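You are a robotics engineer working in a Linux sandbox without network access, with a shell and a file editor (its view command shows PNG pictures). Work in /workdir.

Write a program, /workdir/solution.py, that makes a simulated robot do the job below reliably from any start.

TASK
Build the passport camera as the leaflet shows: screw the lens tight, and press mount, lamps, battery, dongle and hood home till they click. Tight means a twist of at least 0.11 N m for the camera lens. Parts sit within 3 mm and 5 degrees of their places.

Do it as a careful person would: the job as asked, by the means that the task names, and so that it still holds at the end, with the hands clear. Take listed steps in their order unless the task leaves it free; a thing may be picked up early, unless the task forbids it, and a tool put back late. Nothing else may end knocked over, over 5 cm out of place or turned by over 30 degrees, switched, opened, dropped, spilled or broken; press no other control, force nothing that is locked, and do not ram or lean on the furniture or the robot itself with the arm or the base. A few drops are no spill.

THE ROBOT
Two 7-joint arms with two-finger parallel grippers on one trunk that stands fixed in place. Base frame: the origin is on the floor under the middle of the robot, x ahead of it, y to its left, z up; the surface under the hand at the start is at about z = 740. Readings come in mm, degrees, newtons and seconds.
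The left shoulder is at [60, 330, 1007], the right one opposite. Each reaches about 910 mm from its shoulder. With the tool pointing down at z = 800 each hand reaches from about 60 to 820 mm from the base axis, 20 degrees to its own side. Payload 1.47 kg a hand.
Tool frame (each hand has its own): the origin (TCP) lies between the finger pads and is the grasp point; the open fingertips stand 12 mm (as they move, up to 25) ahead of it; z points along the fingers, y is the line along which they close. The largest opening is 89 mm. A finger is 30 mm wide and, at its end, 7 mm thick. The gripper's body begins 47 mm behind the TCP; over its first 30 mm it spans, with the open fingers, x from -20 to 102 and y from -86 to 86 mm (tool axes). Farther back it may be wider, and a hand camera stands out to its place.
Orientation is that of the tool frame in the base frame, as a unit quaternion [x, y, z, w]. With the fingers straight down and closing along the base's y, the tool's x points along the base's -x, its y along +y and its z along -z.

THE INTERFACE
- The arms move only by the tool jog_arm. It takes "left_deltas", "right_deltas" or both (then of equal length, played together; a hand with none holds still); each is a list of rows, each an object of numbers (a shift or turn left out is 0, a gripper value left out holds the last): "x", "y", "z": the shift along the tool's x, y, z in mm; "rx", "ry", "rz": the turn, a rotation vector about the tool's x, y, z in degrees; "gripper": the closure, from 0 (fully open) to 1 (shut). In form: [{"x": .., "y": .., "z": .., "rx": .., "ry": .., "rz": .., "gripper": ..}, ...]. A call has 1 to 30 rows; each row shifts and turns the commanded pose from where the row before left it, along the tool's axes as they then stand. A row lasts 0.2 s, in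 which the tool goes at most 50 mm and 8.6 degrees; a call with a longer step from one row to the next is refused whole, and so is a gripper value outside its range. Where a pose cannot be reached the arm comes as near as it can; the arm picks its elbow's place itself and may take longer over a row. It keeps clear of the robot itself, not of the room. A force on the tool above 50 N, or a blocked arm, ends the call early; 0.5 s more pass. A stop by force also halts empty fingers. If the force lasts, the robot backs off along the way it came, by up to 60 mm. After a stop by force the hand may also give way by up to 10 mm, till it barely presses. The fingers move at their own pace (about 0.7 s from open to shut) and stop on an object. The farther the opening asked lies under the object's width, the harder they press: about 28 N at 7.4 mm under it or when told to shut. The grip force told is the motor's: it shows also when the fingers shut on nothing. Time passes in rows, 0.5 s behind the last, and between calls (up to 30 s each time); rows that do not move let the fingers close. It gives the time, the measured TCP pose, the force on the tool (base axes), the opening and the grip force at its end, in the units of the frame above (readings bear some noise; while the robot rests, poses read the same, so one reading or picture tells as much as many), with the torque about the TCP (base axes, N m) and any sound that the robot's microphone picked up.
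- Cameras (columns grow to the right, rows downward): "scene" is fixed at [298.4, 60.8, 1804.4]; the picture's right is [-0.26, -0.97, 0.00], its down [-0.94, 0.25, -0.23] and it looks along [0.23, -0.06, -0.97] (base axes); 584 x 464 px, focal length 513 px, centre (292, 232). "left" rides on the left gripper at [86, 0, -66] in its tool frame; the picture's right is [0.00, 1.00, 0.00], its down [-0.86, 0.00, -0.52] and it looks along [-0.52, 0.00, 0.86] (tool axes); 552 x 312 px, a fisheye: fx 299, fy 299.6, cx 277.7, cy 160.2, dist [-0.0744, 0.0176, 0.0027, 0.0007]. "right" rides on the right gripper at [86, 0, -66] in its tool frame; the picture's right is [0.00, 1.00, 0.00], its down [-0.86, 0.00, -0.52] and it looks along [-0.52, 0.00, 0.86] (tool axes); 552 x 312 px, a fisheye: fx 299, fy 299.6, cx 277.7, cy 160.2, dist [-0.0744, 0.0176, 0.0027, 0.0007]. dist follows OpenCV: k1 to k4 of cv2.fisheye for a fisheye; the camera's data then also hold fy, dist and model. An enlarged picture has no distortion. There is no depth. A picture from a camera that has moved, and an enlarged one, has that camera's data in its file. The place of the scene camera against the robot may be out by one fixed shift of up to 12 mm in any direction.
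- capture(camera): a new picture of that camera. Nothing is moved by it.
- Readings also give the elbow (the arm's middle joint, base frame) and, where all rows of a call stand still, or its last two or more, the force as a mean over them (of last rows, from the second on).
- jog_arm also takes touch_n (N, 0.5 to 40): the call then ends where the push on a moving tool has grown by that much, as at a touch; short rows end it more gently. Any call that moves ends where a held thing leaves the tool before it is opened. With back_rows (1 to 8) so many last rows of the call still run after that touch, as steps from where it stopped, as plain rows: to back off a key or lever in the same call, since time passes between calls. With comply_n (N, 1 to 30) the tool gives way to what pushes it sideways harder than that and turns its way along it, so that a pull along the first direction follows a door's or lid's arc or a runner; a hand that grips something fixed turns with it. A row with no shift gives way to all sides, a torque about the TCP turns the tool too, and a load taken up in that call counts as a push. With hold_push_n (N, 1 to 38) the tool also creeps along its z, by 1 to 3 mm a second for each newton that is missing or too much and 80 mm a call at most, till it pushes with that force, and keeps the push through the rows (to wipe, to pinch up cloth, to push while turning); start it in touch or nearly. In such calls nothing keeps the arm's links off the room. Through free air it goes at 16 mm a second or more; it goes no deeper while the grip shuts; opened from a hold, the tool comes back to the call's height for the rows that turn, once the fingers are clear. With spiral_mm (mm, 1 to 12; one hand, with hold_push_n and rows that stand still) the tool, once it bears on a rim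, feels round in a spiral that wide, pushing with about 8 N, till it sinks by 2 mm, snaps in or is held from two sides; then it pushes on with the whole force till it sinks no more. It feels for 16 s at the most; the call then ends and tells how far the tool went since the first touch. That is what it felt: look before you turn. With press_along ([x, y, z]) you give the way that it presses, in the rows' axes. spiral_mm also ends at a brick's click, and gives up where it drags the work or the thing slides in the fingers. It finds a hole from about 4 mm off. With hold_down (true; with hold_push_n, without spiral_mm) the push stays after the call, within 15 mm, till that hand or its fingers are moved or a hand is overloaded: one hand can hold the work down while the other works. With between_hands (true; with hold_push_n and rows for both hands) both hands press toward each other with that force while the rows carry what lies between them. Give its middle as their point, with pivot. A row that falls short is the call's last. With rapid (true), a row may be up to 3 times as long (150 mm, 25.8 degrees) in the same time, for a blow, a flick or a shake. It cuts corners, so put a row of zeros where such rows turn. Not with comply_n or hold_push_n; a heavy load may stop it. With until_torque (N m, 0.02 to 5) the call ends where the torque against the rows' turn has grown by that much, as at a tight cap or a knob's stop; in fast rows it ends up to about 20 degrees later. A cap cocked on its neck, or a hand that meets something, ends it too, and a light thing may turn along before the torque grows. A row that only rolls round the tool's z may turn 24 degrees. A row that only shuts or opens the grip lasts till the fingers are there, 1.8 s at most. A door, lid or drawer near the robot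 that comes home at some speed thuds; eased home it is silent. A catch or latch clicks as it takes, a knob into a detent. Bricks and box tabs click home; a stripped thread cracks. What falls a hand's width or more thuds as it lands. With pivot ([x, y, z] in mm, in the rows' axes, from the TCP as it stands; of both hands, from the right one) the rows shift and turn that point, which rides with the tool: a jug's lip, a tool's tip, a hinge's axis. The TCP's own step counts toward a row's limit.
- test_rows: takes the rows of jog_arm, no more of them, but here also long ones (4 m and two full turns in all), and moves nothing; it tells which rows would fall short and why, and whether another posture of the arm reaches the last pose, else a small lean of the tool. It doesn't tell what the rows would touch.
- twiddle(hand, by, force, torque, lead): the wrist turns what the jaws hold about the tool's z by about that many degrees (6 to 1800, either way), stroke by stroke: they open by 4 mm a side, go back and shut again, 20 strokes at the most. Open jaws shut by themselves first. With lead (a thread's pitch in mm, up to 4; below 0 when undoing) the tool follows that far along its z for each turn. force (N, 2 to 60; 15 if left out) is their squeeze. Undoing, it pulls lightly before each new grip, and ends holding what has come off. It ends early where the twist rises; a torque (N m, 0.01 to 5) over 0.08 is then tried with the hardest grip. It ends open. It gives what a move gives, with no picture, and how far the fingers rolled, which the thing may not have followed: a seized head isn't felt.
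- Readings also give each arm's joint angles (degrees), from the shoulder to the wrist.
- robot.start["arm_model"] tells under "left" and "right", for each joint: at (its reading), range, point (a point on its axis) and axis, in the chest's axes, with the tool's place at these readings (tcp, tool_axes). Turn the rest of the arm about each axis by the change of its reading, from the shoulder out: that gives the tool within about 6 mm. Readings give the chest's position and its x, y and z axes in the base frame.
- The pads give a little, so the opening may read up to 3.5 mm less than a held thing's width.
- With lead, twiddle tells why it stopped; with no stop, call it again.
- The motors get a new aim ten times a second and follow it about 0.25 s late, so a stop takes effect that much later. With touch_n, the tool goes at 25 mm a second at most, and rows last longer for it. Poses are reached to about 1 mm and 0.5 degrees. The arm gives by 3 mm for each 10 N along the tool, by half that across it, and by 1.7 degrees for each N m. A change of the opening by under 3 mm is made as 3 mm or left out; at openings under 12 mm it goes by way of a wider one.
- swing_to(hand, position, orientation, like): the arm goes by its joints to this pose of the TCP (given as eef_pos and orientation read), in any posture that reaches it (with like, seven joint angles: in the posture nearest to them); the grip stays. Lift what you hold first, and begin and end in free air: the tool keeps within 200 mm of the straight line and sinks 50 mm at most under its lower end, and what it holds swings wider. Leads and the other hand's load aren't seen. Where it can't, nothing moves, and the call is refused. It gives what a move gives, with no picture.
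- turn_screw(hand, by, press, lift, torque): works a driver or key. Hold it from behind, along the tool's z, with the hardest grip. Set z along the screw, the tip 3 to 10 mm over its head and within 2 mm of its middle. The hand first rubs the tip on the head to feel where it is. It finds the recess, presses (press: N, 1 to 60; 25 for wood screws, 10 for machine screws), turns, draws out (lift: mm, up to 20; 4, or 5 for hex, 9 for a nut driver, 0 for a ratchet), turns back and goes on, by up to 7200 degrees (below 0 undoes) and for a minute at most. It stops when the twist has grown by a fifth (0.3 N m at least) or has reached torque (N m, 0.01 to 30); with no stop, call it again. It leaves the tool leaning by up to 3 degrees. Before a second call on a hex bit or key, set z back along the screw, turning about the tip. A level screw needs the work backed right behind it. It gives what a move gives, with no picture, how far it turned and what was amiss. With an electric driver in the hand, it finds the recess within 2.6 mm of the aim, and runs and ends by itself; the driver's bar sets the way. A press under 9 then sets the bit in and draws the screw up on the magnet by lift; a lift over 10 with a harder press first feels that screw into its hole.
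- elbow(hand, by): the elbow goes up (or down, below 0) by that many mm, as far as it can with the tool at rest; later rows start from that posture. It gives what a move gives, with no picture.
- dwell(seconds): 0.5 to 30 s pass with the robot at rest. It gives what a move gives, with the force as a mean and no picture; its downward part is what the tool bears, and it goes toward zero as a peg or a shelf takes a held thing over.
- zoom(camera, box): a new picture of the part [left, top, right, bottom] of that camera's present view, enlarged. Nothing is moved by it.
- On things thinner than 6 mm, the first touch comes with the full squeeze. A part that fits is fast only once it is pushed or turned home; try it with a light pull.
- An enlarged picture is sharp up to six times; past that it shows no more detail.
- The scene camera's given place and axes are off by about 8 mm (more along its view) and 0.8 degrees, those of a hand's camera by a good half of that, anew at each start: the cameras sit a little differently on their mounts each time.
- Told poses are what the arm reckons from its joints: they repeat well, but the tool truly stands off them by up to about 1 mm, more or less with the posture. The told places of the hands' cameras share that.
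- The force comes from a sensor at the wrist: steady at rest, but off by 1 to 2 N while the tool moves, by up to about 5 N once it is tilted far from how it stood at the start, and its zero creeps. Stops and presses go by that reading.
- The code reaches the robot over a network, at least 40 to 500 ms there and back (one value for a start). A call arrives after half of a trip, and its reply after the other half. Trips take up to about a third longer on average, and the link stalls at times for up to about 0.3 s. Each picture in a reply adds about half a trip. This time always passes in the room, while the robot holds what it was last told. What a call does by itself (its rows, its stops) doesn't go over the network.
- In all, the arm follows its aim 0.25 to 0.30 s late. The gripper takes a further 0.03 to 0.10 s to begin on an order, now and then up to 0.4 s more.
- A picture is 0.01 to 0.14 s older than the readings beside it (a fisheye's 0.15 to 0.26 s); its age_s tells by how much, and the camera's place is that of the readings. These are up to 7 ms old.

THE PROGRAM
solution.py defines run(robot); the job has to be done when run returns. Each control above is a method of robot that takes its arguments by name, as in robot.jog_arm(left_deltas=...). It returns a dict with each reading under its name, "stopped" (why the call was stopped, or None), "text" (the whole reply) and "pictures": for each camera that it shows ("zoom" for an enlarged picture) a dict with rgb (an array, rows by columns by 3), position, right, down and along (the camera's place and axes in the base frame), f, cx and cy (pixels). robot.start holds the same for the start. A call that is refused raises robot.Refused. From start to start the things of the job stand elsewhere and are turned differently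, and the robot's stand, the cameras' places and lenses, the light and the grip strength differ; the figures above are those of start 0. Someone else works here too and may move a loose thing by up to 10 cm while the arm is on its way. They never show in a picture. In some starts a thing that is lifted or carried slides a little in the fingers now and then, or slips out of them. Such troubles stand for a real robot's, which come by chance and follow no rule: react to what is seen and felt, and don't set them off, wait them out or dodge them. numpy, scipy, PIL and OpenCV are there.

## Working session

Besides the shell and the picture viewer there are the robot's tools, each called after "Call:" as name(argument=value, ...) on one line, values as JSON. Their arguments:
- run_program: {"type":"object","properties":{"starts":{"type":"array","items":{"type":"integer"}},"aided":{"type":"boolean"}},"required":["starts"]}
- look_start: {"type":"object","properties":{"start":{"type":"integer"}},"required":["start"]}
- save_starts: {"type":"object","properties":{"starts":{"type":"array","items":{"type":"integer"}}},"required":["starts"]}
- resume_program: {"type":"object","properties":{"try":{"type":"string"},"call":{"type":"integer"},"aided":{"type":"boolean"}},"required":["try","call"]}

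Start 0 reads:
time_s: 0.0
left_eef_pos: [452.0, 100.3, 984.6]
left_orientation: [-0.001, 1.0, 0.0, 0.0]
left_ft_force: [0.0, 0.0, 0.0]
left_moment: [0.0, 0.0, 0.0]
left_width: 88.8
left_grasp_force: 0.1
left_joint angles: [31.2, -3.5, -0.8, 117.9, 0.0, 65.6, -149.5]
left_elbow: [89.8, 313.1, 1303.0]
right_eef_pos: [480.8, -216.3, 995.4]
right_orientation: [-0.001, 1.0, 0.001, 0.0]
right_ft_force: [0.0, 0.0, 0.0]
right_moment: [0.0, 0.0, 0.0]
right_width: 88.8
right_grasp_force: 0.1
right_joint angles: [79.6, -15.5, -59.1, 120.0, -14.2, 68.6, -153.4]
right_elbow: [95.1, -389.0, 1297.1]
chest position: [0.2, -0.1, 1007.0]
chest axes: [[1.0, 0.0, 0.0], [0.0, 1.0, 0.0], [0.0, 0.0, 1.0]]
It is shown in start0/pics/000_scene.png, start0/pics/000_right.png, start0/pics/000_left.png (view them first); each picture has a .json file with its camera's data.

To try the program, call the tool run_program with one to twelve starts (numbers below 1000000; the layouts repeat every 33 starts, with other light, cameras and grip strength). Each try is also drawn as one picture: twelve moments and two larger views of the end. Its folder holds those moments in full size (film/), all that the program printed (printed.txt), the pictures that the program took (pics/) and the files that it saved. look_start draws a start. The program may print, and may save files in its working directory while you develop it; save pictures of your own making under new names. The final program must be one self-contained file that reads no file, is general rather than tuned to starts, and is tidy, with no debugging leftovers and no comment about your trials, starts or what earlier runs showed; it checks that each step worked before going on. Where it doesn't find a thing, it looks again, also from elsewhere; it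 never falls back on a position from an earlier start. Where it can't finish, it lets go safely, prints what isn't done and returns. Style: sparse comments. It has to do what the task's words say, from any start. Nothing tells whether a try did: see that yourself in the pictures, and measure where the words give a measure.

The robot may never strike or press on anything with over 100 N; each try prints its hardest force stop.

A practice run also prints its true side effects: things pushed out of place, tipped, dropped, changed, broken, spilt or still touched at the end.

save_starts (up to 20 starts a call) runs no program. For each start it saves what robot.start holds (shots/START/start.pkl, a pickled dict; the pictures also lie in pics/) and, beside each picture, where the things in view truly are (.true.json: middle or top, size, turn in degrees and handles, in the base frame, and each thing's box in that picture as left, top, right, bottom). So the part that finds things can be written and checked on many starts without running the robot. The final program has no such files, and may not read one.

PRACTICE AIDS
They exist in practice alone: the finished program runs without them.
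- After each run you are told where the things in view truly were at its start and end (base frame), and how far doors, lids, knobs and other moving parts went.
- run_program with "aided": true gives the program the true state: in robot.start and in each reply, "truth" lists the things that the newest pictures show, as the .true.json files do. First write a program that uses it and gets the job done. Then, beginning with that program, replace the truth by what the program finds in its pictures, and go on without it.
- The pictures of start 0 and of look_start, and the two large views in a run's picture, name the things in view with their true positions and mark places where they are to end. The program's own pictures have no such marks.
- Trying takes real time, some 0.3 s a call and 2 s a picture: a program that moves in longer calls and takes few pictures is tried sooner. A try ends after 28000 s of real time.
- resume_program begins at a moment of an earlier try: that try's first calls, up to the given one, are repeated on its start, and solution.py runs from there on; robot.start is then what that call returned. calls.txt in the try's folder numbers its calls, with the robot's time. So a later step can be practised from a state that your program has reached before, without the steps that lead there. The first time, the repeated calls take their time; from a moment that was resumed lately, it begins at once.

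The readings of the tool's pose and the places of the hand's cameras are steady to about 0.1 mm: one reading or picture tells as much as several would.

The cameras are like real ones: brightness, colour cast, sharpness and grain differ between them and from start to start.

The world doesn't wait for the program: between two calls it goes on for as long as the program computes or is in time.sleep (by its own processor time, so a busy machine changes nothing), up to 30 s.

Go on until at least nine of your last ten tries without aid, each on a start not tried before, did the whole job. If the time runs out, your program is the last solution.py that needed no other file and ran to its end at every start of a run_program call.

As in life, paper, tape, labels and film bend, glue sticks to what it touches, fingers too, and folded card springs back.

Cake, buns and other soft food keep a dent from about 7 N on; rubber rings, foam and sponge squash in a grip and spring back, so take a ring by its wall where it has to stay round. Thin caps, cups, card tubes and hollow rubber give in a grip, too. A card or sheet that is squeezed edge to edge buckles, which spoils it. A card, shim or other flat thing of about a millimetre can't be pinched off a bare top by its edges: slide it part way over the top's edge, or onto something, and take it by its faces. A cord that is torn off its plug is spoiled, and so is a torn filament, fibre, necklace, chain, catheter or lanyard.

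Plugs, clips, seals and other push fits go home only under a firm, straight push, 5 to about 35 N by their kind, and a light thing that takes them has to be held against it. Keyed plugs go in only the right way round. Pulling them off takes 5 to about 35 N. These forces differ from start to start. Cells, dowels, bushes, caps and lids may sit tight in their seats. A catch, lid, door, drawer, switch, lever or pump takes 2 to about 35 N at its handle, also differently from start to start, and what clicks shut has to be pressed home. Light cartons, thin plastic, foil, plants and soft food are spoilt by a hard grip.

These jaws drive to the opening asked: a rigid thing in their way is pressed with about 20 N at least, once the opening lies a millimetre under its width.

```bash
cd /workdir; ls -laR . | head -50; cat start0/pics/*.json; nproc; free -g; python3 -V
```

```text
.:
total 16
drwxr-xr-x  4 agent agent 4096 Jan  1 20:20 .
drwxr-xr-x 22 root  root  4096 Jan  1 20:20 ..
drwxr-xr-x  2 agent agent 4096 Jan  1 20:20 pics
drwxr-xr-x  3 agent agent 4096 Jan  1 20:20 start0

./pics:
total 8
drwxr-xr-x 2 agent agent 4096 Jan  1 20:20 .
drwxr-xr-x 4 agent agent 4096 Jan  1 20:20 ..

./start0:
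total 12
drwxr-xr-x 3 agent agent 4096 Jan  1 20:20 .
drwxr-xr-x 4 agent agent 4096 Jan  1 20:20 ..
drwxr-xr-x 2 agent agent 4096 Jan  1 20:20 pics

./start0/pics:
total 920
drwxr-xr-x 2 agent agent   4096 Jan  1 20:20 .
drwxr-xr-x 3 agent agent   4096 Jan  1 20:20 ..
-rw-r--r-- 1 agent agent    269 Jan  1  1970 000_left.json
-rw-r--r-- 1 agent agent 264729 Jan  1  1970 000_left.png
-rw-r--r-- 1 agent agent    271 Jan  1  1970 000_right.json
-rw-r--r-- 1 agent agent 265315 Jan  1  1970 000_right.png
-rw-r--r-- 1 agent agent    194 Jan  1  1970 000_scene.json
-rw-r--r-- 1 agent agent 387433 Jan  1  1970 000_scene.png
{"position": [365.8, 99.8, 1051.9], "right": [-0.0005, 1.0, -0.0001], "down": [0.8559, 0.0005, 0.5172], "along": [0.5172, 0.0003, -0.8559], "f": 299.0, "cx": 277.7, "cy": 160.2, "fy": 299.6, "dist": [-0.0744, 0.0176, 0.0027, 0.0007], "model": "fisheye", "age_s": 0.171}{"position": [394.3, -217.1, 1061.1], "right": [-0.0006, 1.0, 0.0014], "down": [0.8558, -0.0002, 0.5174], "along": [0.5174, 0.0015, -0.8558], "f": 299.0, "cx": 277.7, "cy": 160.2, "fy": 299.6, "dist": [-0.0744, 0.0176, 0.0027, 0.0007], "model": "fisheye", "age_s": 0.165}{"position": [298.4, 60.8, 1804.4], "right": [-0.2613, -0.9653, 0.0], "down": [-0.9383, 0.254, -0.2348], "along": [0.2267, -0.0614, -0.972], "f": 513.4, "cx": 292.0, "cy": 232.0, "age_s": 0.085}2
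               total        used        free      shared  buff/cache   available
Mem:               3           0           3           0           0           3
Swap:              0           0           0
Python 3.13.15
```

View /workdir/start0/pics/000_scene.png

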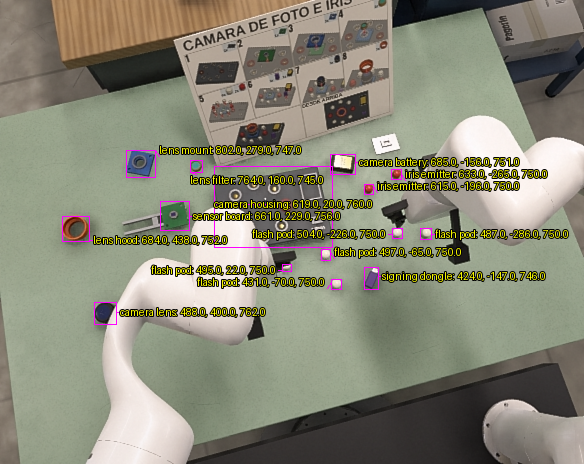

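View /workdir/start0/pics/000_right.png

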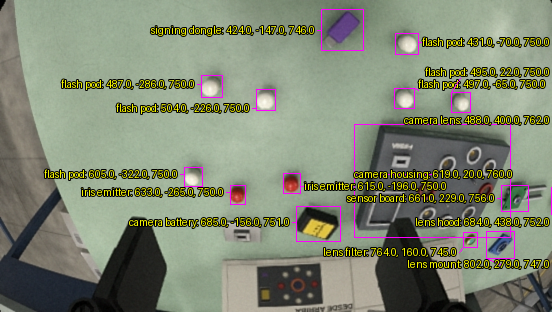

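View /workdir/start0/pics/000_left.png

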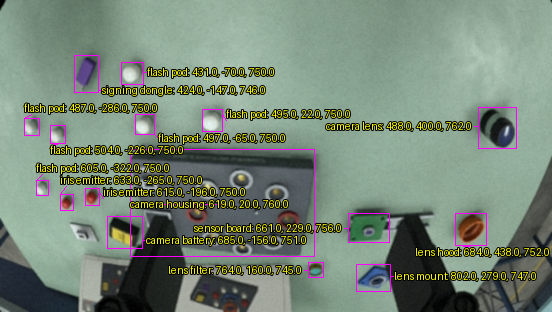

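Call:
save_starts(starts=[0,1,2,3,4,5,6,7,8,9,10,11,12,13,14,15,16,17,18,19])

```text
shots/0: start.pkl, pics/000_scene.true.json, pics/000_right.true.json, pics/000_left.true.json
shots/1: start.pkl, pics/000_scene.true.json, pics/000_right.true.json, pics/000_left.true.json
shots/2: start.pkl, pics/000_scene.true.json, pics/000_right.true.json, pics/000_left.true.json
shots/3: start.pkl, pics/000_scene.true.json, pics/000_right.true.json, pics/000_left.true.json
shots/4: start.pkl, pics/000_scene.true.json, pics/000_right.true.json, pics/000_left.true.json
shots/5: start.pkl, pics/000_scene.true.json, pics/000_right.true.json, pics/000_left.true.json
shots/6: start.pkl, pics/000_scene.true.json, pics/000_right.true.json, pics/000_left.true.json
shots/7: start.pkl, pics/000_scene.true.json, pics/000_right.true.json, pics/000_left.true.json
shots/8: start.pkl, pics/000_scene.true.json, pics/000_right.true.json, pics/000_left.true.json
shots/9: start.pkl, pics/000_scene.true.json, pics/000_right.true.json, pics/000_left.true.json
shots/10: start.pkl, pics/000_scene.true.json, pics/000_right.true.json, pics/000_left.true.json
shots/11: start.pkl, pics/000_scene.true.json, pics/000_right.true.json, pics/000_left.true.json
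shots/12: start.pkl, pics/000_scene.true.json, pics/000_right.true.json, pics/000_left.true.json
shots/13: start.pkl, pics/000_scene.true.json, pics/000_right.true.json, pics/000_left.true.json
shots/14: start.pkl, pics/000_scene.true.json, pics/000_right.true.json, pics/000_left.true.json
shots/15: start.pkl, pics/000_scene.true.json, pics/000_right.true.json, pics/000_left.true.json
shots/16: start.pkl, pics/000_scene.true.json, pics/000_right.true.json, pics/000_left.true.json
shots/17: start.pkl, pics/000_scene.true.json, pics/000_right.true.json, pics/000_left.true.json
shots/18: start.pkl, pics/000_scene.true.json, pics/000_right.true.json, pics/000_left.true.json
shots/19: start.pkl, pics/000_scene.true.json, pics/000_right.true.json, pics/000_left.true.json
```

```bash
cd /workdir; ls -R shots | head -40; cat shots/0/pics/*scene.true.json; python3 -c "
import pickle
d=pickle.load(open('shots/0/start.pkl','rb'))
for k,v in d.items():
    if k!='pictures': print(k,':',v)
print({k:{kk:(vv if kk!='rgb' else vv.shape) for kk,vv in v.items()} for k,v in d['pictures'].items()})
"; pip list 2>/dev/null
```

```text
shots:
0
1
10
11
12
13
14
15
16
17
18
19
2
3
4
5
6
7
8
9

shots/0:
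pics
start.pkl

shots/0/pics:
000_left.json
000_left.png
000_left.true.json
000_right.json
000_right.png
000_right.true.json
000_scene.json
000_scene.png
000_scene.true.json

shots/1:
pics
start.pkl
{"time_s": 0.0, "things": [{"name": "camera housing", "centre": [619.0, 20.0, 760.0], "size": [230.0, 155.0, 41.0], "yaw": -93.0, "tilt": 0, "foot_top_z": [740.0, 781.0], "box": [214, 166, 332, 247]}, {"name": "sensor board", "centre": [661.0, 229.0, 756.0], "size": [52.0, 52.0, 12.0], "yaw": -90.0, "tilt": 0, "foot_top_z": [750.0, 761.0], "box": [160, 201, 189, 230]}, {"name": "lens filter", "centre": [764.0, 160.0, 745.0], "size": [24.0, 24.0, 10.0], "yaw": -23.0, "tilt": 0, "foot_top_z": [740.0, 750.0], "box": [190, 160, 202, 172]}, {"name": "lens mount", "centre": [802.0, 279.0, 747.0], "size": [52.0, 52.0, 14.0], "yaw": -115.0, "tilt": 0, "foot_top_z": [740.0, 754.0], "box": [126, 150, 155, 177]}, {"name": "camera lens", "centre": [488.0, 400.0, 762.0], "size": [42.0, 42.0, 44.0], "yaw": -179.0, "tilt": 0, "foot_top_z": [740.0, 784.0], "box": [94, 302, 116, 324]}, {"name": "lens hood", "centre": [684.0, 438.0, 752.0], "size": [52.0, 52.0, 24.0], "yaw": -8.0, "tilt": 0, "foot_top_z": [740.0, 764.0], "box": [62, 216, 89, 241]}, {"name": "iris emitter", "centre": [633.0, -265.0, 750.0], "size": [19.0, 19.0, 20.0], "yaw": -179.0, "tilt": 0, "foot_top_z": [740.0, 761.0], "box": [391, 169, 401, 179]}, {"name": "flash pod", "centre": [605.0, -322.0, 750.0], "size": [19.0, 19.0, 20.0], "yaw": 2.0, "tilt": 0, "foot_top_z": [740.0, 761.0]}, {"name": "flash pod", "centre": [497.0, -65.0, 750.0], "size": [19.0, 19.0, 20.0], "yaw": -152.0, "tilt": 0, "foot_top_z": [740.0, 761.0], "box": [321, 249, 330, 260]}, {"name": "flash pod", "centre": [431.0, -70.0, 750.0], "size": [19.0, 19.0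, 20.0], "yaw": -15.0, "tilt": 0, "foot_top_z": [740.0, 761.0], "box": [331, 279, 341, 289]}, {"name": "iris emitter", "centre": [615.0, -196.0, 750.0], "size": [19.0, 19.0, 20.0], "yaw": 93.0, "tilt": 0, "foot_top_z": [740.0, 761.0], "box": [364, 184, 373, 194]}, {"name": "flash pod", "centre": [495.0, 22.0, 750.0], "size": [19.0, 19.0, 20.0], "yaw": -169.0, "tilt": 0, "foot_top_z": [740.0, 761.0], "box": [282, 264, 291, 271]}, {"name": "flash pod", "centre": [487.0, -286.0, 750.0], "size": [19.0, 19.0, 20.0], "yaw": -30.0, "tilt": 0, "foot_top_z": [740.0, 761.0], "box": [420, 228, 431, 239]}, {"name": "flash pod", "centre": [504.0, -226.0, 750.0], "size": [19.0, 19.0, 20.0], "yaw": -75.0, "tilt": 0, "foot_top_z": [740.0, 761.0], "box": [392, 228, 402, 238]}, {"name": "camera battery", "centre": [685.0, -156.0, 751.0], "size": [34.0, 52.0, 22.0], "yaw": -24.0, "tilt": 0, "foot_top_z": [740.0, 762.0], "box": [330, 154, 355, 174]}, {"name": "signing dongle", "centre": [424.0, -147.0, 746.0], "size": [19.0, 12.0, 44.0], "yaw": -130.0, "tilt": 90, "foot_top_z": [740.0, 752.0], "box": [364, 267, 378, 289]}]}stopped : None
text : time_s: 0.0
left_eef_pos: [452.0, 100.3, 984.6]
left_orientation: [-0.001, 1.0, 0.0, 0.0]
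left_ft_force: [0.0, 0.0, 0.0]
left_moment: [0.0, 0.0, 0.0]
left_width: 88.8
left_grasp_force: 0.1
left_joint angles: [31.2, -3.5, -0.8, 117.9, 0.0, 65.6, -149.5]
left_elbow: [89.8, 313.1, 1303.0]
right_eef_pos: [480.8, -216.3, 995.4]
right_orientation: [-0.001, 1.0, 0.001, 0.0]
right_ft_force: [0.0, 0.0, 0.0]
right_moment: [0.0, 0.0, 0.0]
right_width: 88.8
right_grasp_force: 0.1
right_joint angles: [79.6, -15.5, -59.1, 120.0, -14.2, 68.6, -153.4]
right_elbow: [95.1, -389.0, 1297.1]
chest position: [0.2, -0.1, 1007.0]
chest axes: [[1.0, 0.0, 0.0], [0.0, 1.0, 0.0], [0.0, 0.0, 1.0]]
time_s : 0.0
left_eef_pos : [452.0, 100.3, 984.6]
left_orientation : [-0.001, 1.0, 0.0, 0.0]
left_ft_force : [0.0, 0.0, 0.0]
left_moment : [0.0, 0.0, 0.0]
left_width : 88.8
left_grasp_force : 0.1
left_joint angles : [31.2, -3.5, -0.8, 117.9, 0.0, 65.6, -149.5]
left_elbow : [89.8, 313.1, 1303.0]
right_eef_pos : [480.8, -216.3, 995.4]
right_orientation : [-0.001, 1.0, 0.001, 0.0]
right_ft_force : [0.0, 0.0, 0.0]
right_moment : [0.0, 0.0, 0.0]
right_width : 88.8
right_grasp_force : 0.1
right_joint angles : [79.6, -15.5, -59.1, 120.0, -14.2, 68.6, -153.4]
right_elbow : [95.1, -389.0, 1297.1]
chest position : [0.2, -0.1, 1007.0]
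chest axes : [[1.0, 0.0, 0.0], [0.0, 1.0, 0.0], [0.0, 0.0, 1.0]]
arm_model : {'left': {'at': [31.23, -3.5, -0.85, 117.93, -0.04, 65.58, -149.51], 'range': [[-175.0, 175.0], [-116.0, 118.0], [-175.0, 175.0], [-3.0, 181.0], [-175.0, 175.0], [-95.0, 178.0], [-175.0, 175.0]], 'point': [[60.0, 330.0, 0.0], [60.0, 330.0, 0.0], [44.7, 339.3, 292.5], [89.9, 312.8, 295.7], [386.5, 138.8, 224.6], [386.5, 138.8, 224.6], [452.1, 100.3, 127.6]], 'axis': [[0.0, 0.0, -1.0], [0.5185, 0.8551, 0.0], [0.0523, -0.0317, -0.9981], [0.5058, 0.8627, -0.0009], [-0.7853, 0.4609, 0.4135], [0.5061, 0.8625, -0.0002], [0.0002, 0.0002, 1.0]], 'slides': [False, False, False, False, False, False, False], 'tcp': [452.0, 100.3, -22.2], 'tool_axes': [[-1.0, -0.0015, 0.0002], [-0.0015, 1.0, -0.0002], [-0.0002, -0.0002, -1.0]]}, 'right': {'at': [79.62, -15.47, -59.12, 120.01, -14.16, 68.65, -153.38], 'range': [[-175.0, 175.0], [-116.0, 118.0], [-175.0, 175.0], [-3.0, 181.0], [-175.0, 175.0], [-95.0, 178.0], [-175.0, 175.0]], 'point': [[60.0, -330.0, 0.0], [60.0, -330.0, 0.0], [45.9, -406.9, 282.4], [94.9, -389.4, 289.6], [412.9, -250.8, 235.1], [412.9, -250.8, 235.1], [480.8, -216.6, 138.1]], 'axis': [[0.0, 0.0, 1.0], [-0.9836, 0.1802, 0.0], [-0.0481, -0.2623, 0.9638], [-0.3557, 0.9061, 0.2289], [0.8323, 0.4186, -0.3635], [-0.4489, 0.8936, 0.001], [0.0001, 0.0012, -1.0]], 'slides': [False, False, False, False, False, False, False], 'tcp': [480.9, -216.4, -11.7], 'tool_axes': [[-1.0, -0.0011, -0.0001], [-0.0011, 1.0, 0.0012], [0.0001, 0.0012, -1.0]]}}
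{'scene': {'position': array([ 298.4,   60.8, 1804.4]), 'right': array([-0.2613, -0.9653,  0.    ]), 'down': array([-0.9383,  0.254 , -0.2348]), 'along': array([ 0.2267, -0.0614, -0.972 ]), 'f': 513.4, 'cx': 292.0, 'cy': 232.0, 'age_s': 0.085, 'rgb': (464, 584, 3)}, 'right': {'position': array([ 394.3, -217.1, 1061.1]), 'right': array([-6.0e-04,  1.0e+00,  1.4e-03]), 'down': array([ 8.558e-01, -2.000e-04,  5.174e-01]), 'along': array([ 0.5174,  0.0015, -0.8558]), 'f': 299.0, 'cx': 277.7, 'cy': 160.2, 'fy': 299.6, 'dist': array([-0.0744,  0.0176,  0.0027,  0.0007]), 'model': 'fisheye', 'age_s': 0.165, 'rgb': (312, 552, 3)}, 'left': {'position': array([ 365.8,   99.8, 1051.9]), 'right': array([-5.e-04,  1.e+00, -1.e-04]), 'down': array([8.559e-01, 5.000e-04, 5.172e-01]), 'along': array([ 5.172e-01,  3.000e-04, -8.559e-01]), 'f': 299.0, 'cx': 277.7, 'cy': 160.2, 'fy': 299.6, 'dist': array([-0.0744,  0.0176,  0.0027,  0.0007]), 'model': 'fisheye', 'age_s': 0.171, 'rgb': (312, 552, 3)}}
```

```bash
cd /workdir; python3 -c "
import numpy, scipy, PIL, cv2; print(numpy.__version__, scipy.__version__, PIL.__version__, cv2.__version__)"; python3 -c "import torch" ; python3 -c "import sklearn"; python3 -c "import matplotlib"; which gcc g++ cc; mkdir -p v; cat > mont.py <<'E'
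import sys,cv2,numpy as np
def mont(files,out,cols=3,s=1.0):
    ims=[cv2.imread(f) if isinstance(f,str) else f for f in files]
    ims=[cv2.resize(i,None,fx=s,fy=s,interpolation=cv2.INTER_AREA if s<1 else cv2.INTER_CUBIC) for i in ims]
    h=max(i.shape[0] for i in ims);w=max(i.shape[1] for i in ims)
    rows=(len(ims)+cols-1)//cols
    M=np.zeros((rows*h,cols*w,3),np.uint8)
    for k,i in enumerate(ims):
        M[k//cols*h:k//cols*h+i.shape[0],k%cols*w:k%cols*w+i.shape[1]]=i
    cv2.imwrite(out,M)
if __name__=='__main__':
    mont(sys.argv[4:],sys.argv[1],int(sys.argv[2]),float(sys.argv[3]))
E
python3 mont.py v/a.png 3 1 shots/{1,2,3,4,5,6,7,8,9}/pics/000_scene.png
cat > solution.py <<'E'
def run(robot):
    r=robot.zoom(camera="scene", box=[170,0,410,170])
    print(r["text"])
    print({k:{kk:(vv if kk!='rgb' else vv.shape) for kk,vv in v.items()} for k,v in r['pictures'].items()})
    for b in ([175,30,295,120],[270,5,390,95],[190,85,310,175],[285,60,405,150],[205,160,335,255],[110,140,220,240],[325,125,435,215],[310,220,440,310]):
        r=robot.zoom(camera="scene", box=b)
    r=robot.zoom(camera="left", box=[120,130,330,270])
    print({k:{kk:(vv if kk!='rgb' else vv.shape) for kk,vv in v.items()} for k,v in r['pictures'].items()})
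    r=robot.jog_arm(left_deltas=[{"z":1}])
    print(r["text"]); print(r.keys())
    print({k:{kk:(vv if kk!='rgb' else vv.shape) for kk,vv in v.items()} for k,v in r['pictures'].items()})
    print([a for a in dir(robot) if not a.startswith('_')])
E
```

```text
2.3.5 1.16.1 12.3.0 4.12.0Traceback (most recent call last):
  File "<string>", line 1, in <module>
    import torch
ModuleNotFoundError: No module named 'torch'
Traceback (most recent call last):
  File "<string>", line 1, in <module>
    import sklearn
ModuleNotFoundError: No module named 'sklearn'
Traceback (most recent call last):
  File "<string>", line 1, in <module>
    import matplotlib
ModuleNotFoundError: No module named 'matplotlib'
which: no gcc in (/usr/local/sbin:/usr/local/bin:/usr/sbin:/usr/bin:/sbin:/bin)
which: no g++ in (/usr/local/sbin:/usr/local/bin:/usr/sbin:/usr/bin:/sbin:/bin)
which: no cc in (/usr/local/sbin:/usr/local/bin:/usr/sbin:/usr/bin:/sbin:/bin)
```

View /workdir/v/a.png

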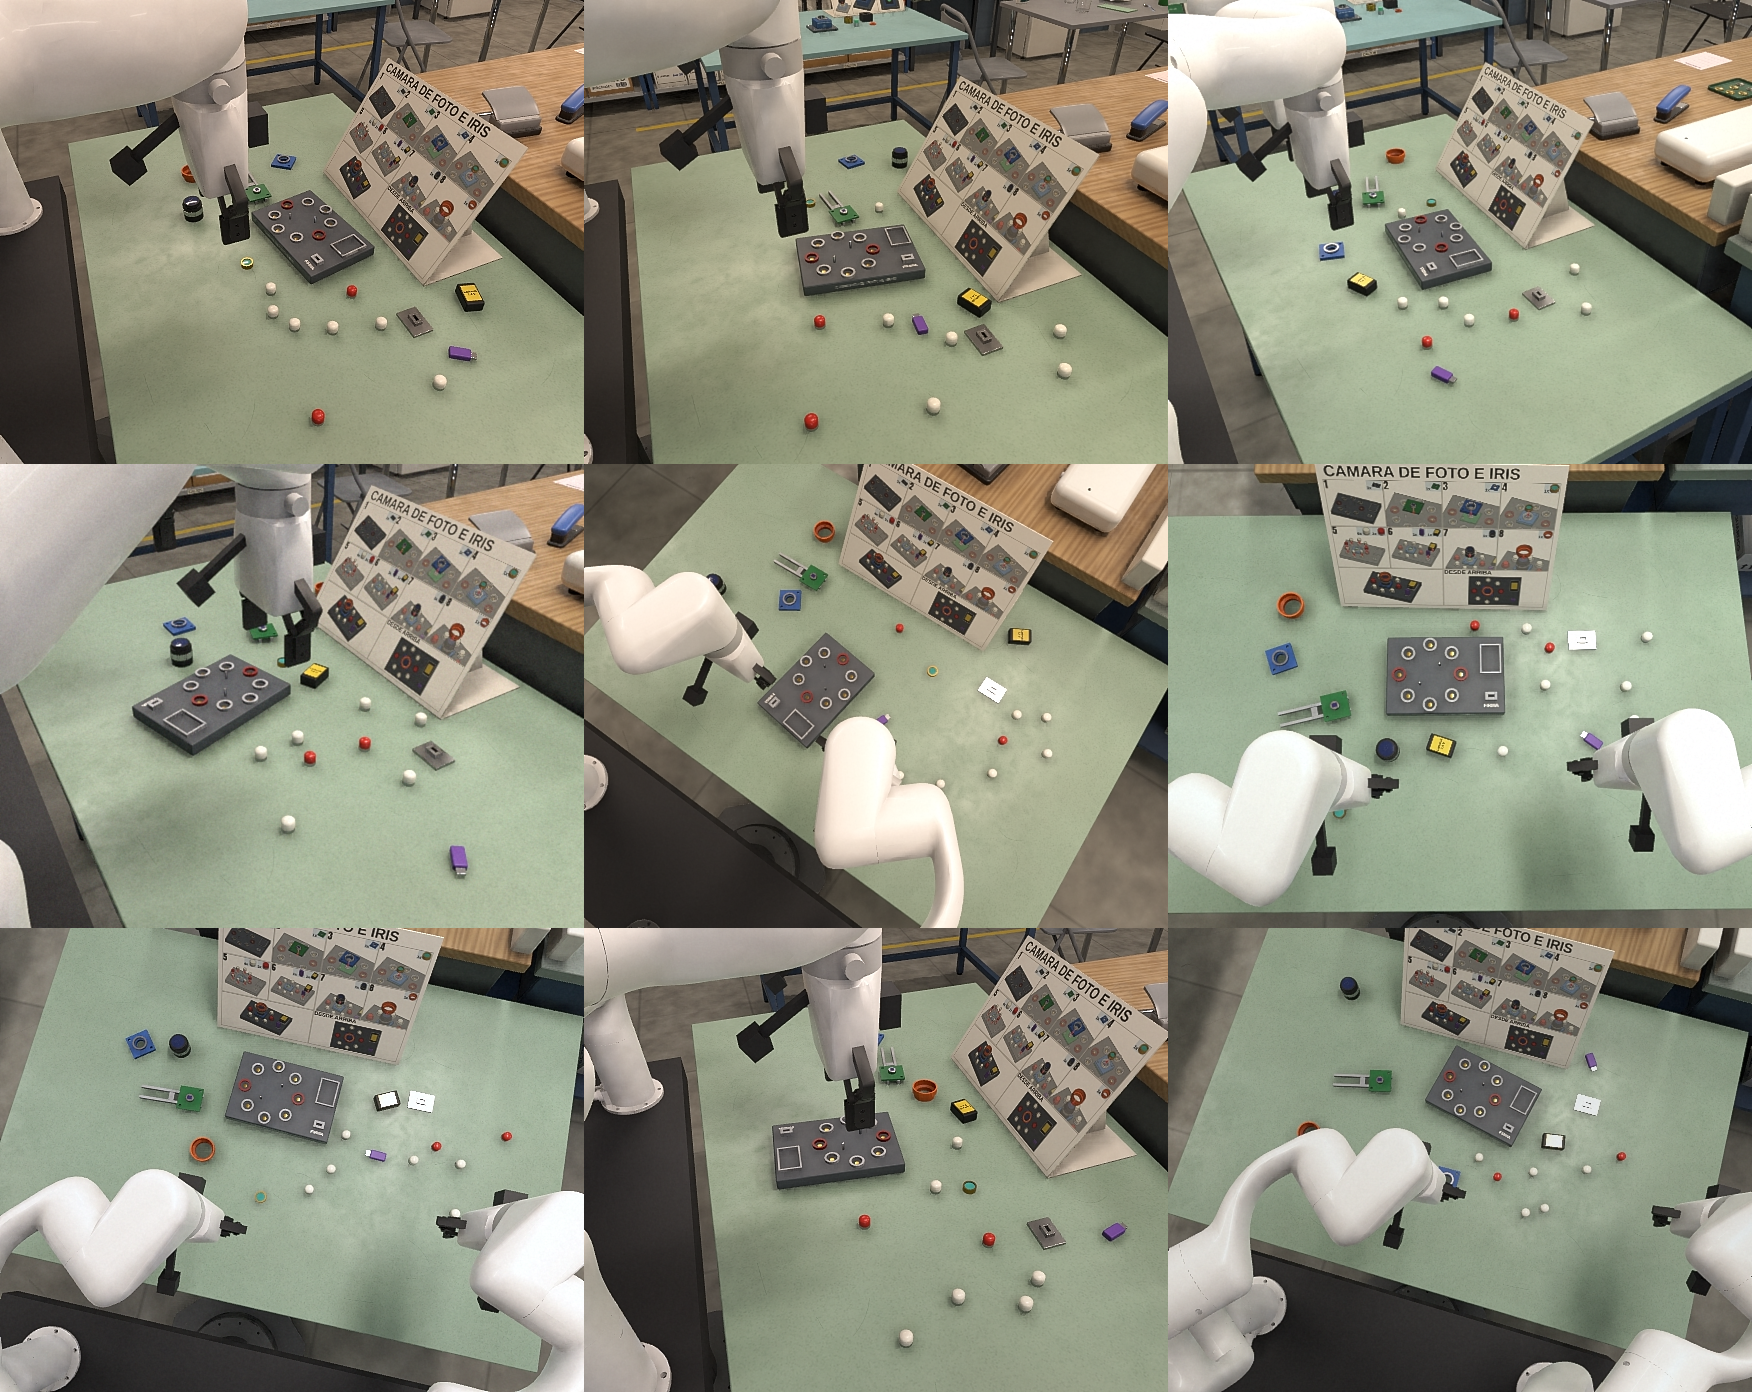

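Call:
run_program(starts=[0], aided=true)

```text
start 0: the program ran to its end; ended at 6 s after 11 calls; force stops 0; side effects: none; picture: runs/002_start0/film.png
truly, at the start (base frame, mm): camera housing middle [619.0, 20.0, 760.0], turned -93.0 degrees; sensor board middle [661.0, 229.0, 756.0], turned -90.0 degrees; lens filter middle [764.0, 160.0, 745.0], turned -23.0 degrees; lens mount middle [802.0, 279.0, 747.0], turned -115.0 degrees; camera lens middle [488.0, 400.0, 762.0], turned -179.0 degrees; lens hood middle [684.0, 438.0, 752.0], turned -8.0 degrees; iris emitter middle [633.0, -265.0, 750.0], turned -179.0 degrees; flash pod middle [605.0, -322.0, 750.0], turned 2.0 degrees; flash pod middle [497.0, -65.0, 750.0], turned -152.0 degrees; flash pod middle [431.0, -70.0, 750.0], turned -15.0 degrees; iris emitter middle [615.0, -196.0, 750.0], turned 93.0 degrees; flash pod middle [495.0, 22.0, 750.0], turned -169.0 degrees; flash pod middle [487.0, -286.0, 750.0], turned -30.0 degrees; flash pod middle [504.0, -226.0, 750.0], turned -75.0 degrees; camera battery middle [685.0, -156.0, 751.0], turned -24.0 degrees; signing dongle middle [424.0, -147.0, 746.0], turned -130.0 degrees
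truly, at the end (base frame, mm): camera housing middle [619.0, 20.0, 760.0], turned -93.0 degrees; sensor board middle [661.0, 229.0, 756.0], turned -90.0 degrees; lens filter middle [764.0, 160.0, 745.0], turned -23.0 degrees; lens mount middle [802.0, 279.0, 747.0], turned -115.0 degrees; camera lens middle [488.0, 400.0, 762.0], turned -179.0 degrees; lens hood middle [684.0, 438.0, 752.0], turned -8.0 degrees; iris emitter middle [633.0, -265.0, 750.0], turned -179.0 degrees; flash pod middle [605.0, -322.0, 750.0], turned 2.0 degrees; flash pod middle [497.0, -65.0, 750.0], turned -152.0 degrees; flash pod middle [431.0, -70.0, 750.0], turned -15.0 degrees; iris emitter middle [615.0, -196.0, 750.0], turned 93.0 degrees; flash pod middle [495.0, 22.0, 750.0], turned -169.0 degrees; flash pod middle [487.0, -286.0, 750.0], turned -30.0 degrees; flash pod middle [504.0, -226.0, 750.0], turned -75.0 degrees; camera battery middle [685.0, -156.0, 751.0], turned -24.0 degrees; signing dongle middle [424.0, -147.0, 746.0], turned -130.0 degrees
2.43 times; it has an f, cx and cy of its own
{'zoom': {'position': array([ 298.4,   60.8, 1804.4]), 'right': array([-0.2613, -0.9653,  0.    ]), 'down': array([-0.9383,  0.254 , -0.2348]), 'along': array([ 0.2267, -0.0614, -0.972 ]), 'f': 1249.3, 'cx': 296.9, 'cy': 564.5, 'age_s': 0.084, 'rgb': (464, 584, 3)}}
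{'zoom': {'position': array([ 365.8,   99.8, 1051.9]), 'right': array([-5.e-04,  1.e+00,  0.e+00]), 'down': array([8.559e-01, 4.000e-04, 5.171e-01]), 'along': array([ 5.171e-01,  2.000e-04, -8.559e-01]), 'f': 667.4, 'cx': 426.4, 'cy': 165.9, 'age_s': 0.195, 'rgb': (552, 552, 3)}}
time_s: 6.1
left_eef_pos: [451.9, 100.4, 983.6]
left_orientation: [-0.001, 1.0, 0.0, 0.0]
left_ft_force: [-0.1, 0.0, 0.1]
left_moment: [0.0, -0.02, 0.0]
left_width: 88.8
left_grasp_force: 0.0
left_joint angles: [31.2, -3.5, -0.8, 118.1, 0.0, 65.4, -149.5]
left_elbow: [89.8, 313.1, 1303.0]
right_eef_pos: [480.7, -216.3, 995.4]
right_orientation: [-0.001, 1.0, 0.001, 0.0]
right_ft_force: [0.0, 0.0, 0.0]
right_moment: [0.0, -0.01, 0.0]
right_width: 88.8
right_grasp_force: 0.1
right_joint angles: [79.6, -15.5, -59.1, 120.0, -14.2, 68.6, -153.4]
right_elbow: [95.1, -389.0, 1297.1]
left joints allow a turn about the tool's z of: [20.0, -320.0]
chest position: [0.2, -0.1, 1007.0]
chest axes: [[1.0, 0.0, 0.0], [0.0, 1.0, 0.0], [0.0, 0.0, 1.0]]
dict_keys(['stopped', 'text', 'time_s', 'left_eef_pos', 'left_orientation', 'left_ft_force', 'left_moment', 'left_width', 'left_grasp_force', 'left_joint angles', 'left_elbow', 'right_eef_pos', 'right_orientation', 'right_ft_force', 'right_moment', 'right_width', 'right_grasp_force', 'right_joint angles', 'right_elbow', "left joints allow a turn about the tool's z of", 'chest position', 'chest axes', 'truth', 'pictures'])
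{}
['Refused', 'start']
```

```bash
cd /workdir; ls -R runs/002_start0; cat runs/002_start0/calls.txt; python3 mont.py v/a.png 2 1.5 runs/002_start0/pics/00[2-5]*.png; python3 mont.py v/b.png 3 1 runs/002_start0/pics/00[6-9]*.png runs/002_start0/pics/010*.png runs/002_start0/pics/001*.png
```

```text
runs/002_start0:
calls.txt
film
film.png
pics
printed.txt
solution.py

runs/002_start0/film:
00_0s.png
01_0s.png
02_0s.png
03_6s.png
04_6s.png
05_6s.png
06_6s.png
07_6s.png
08_6s.png
09_6s.png
10_6s.png
11_6s.png

runs/002_start0/pics:
000_left.json
000_left.png
000_right.json
000_right.png
000_scene.json
000_scene.png
001_zoom.json
001_zoom.png
002_zoom.json
002_zoom.png
003_zoom.json
003_zoom.png
004_zoom.json
004_zoom.png
005_zoom.json
005_zoom.png
006_zoom.json
006_zoom.png
007_zoom.json
007_zoom.png
008_zoom.json
008_zoom.png
009_zoom.json
009_zoom.png
010_zoom.json
010_zoom.png
1 0.2 s zoom
2 0.7 s zoom
3 1.2 s zoom
4 1.7 s zoom
5 2.2 s zoom
6 2.8 s zoom
7 3.3 s zoom
8 3.8 s zoom
9 4.3 s zoom
10 4.9 s zoom
11 6.1 s jog_arm
```

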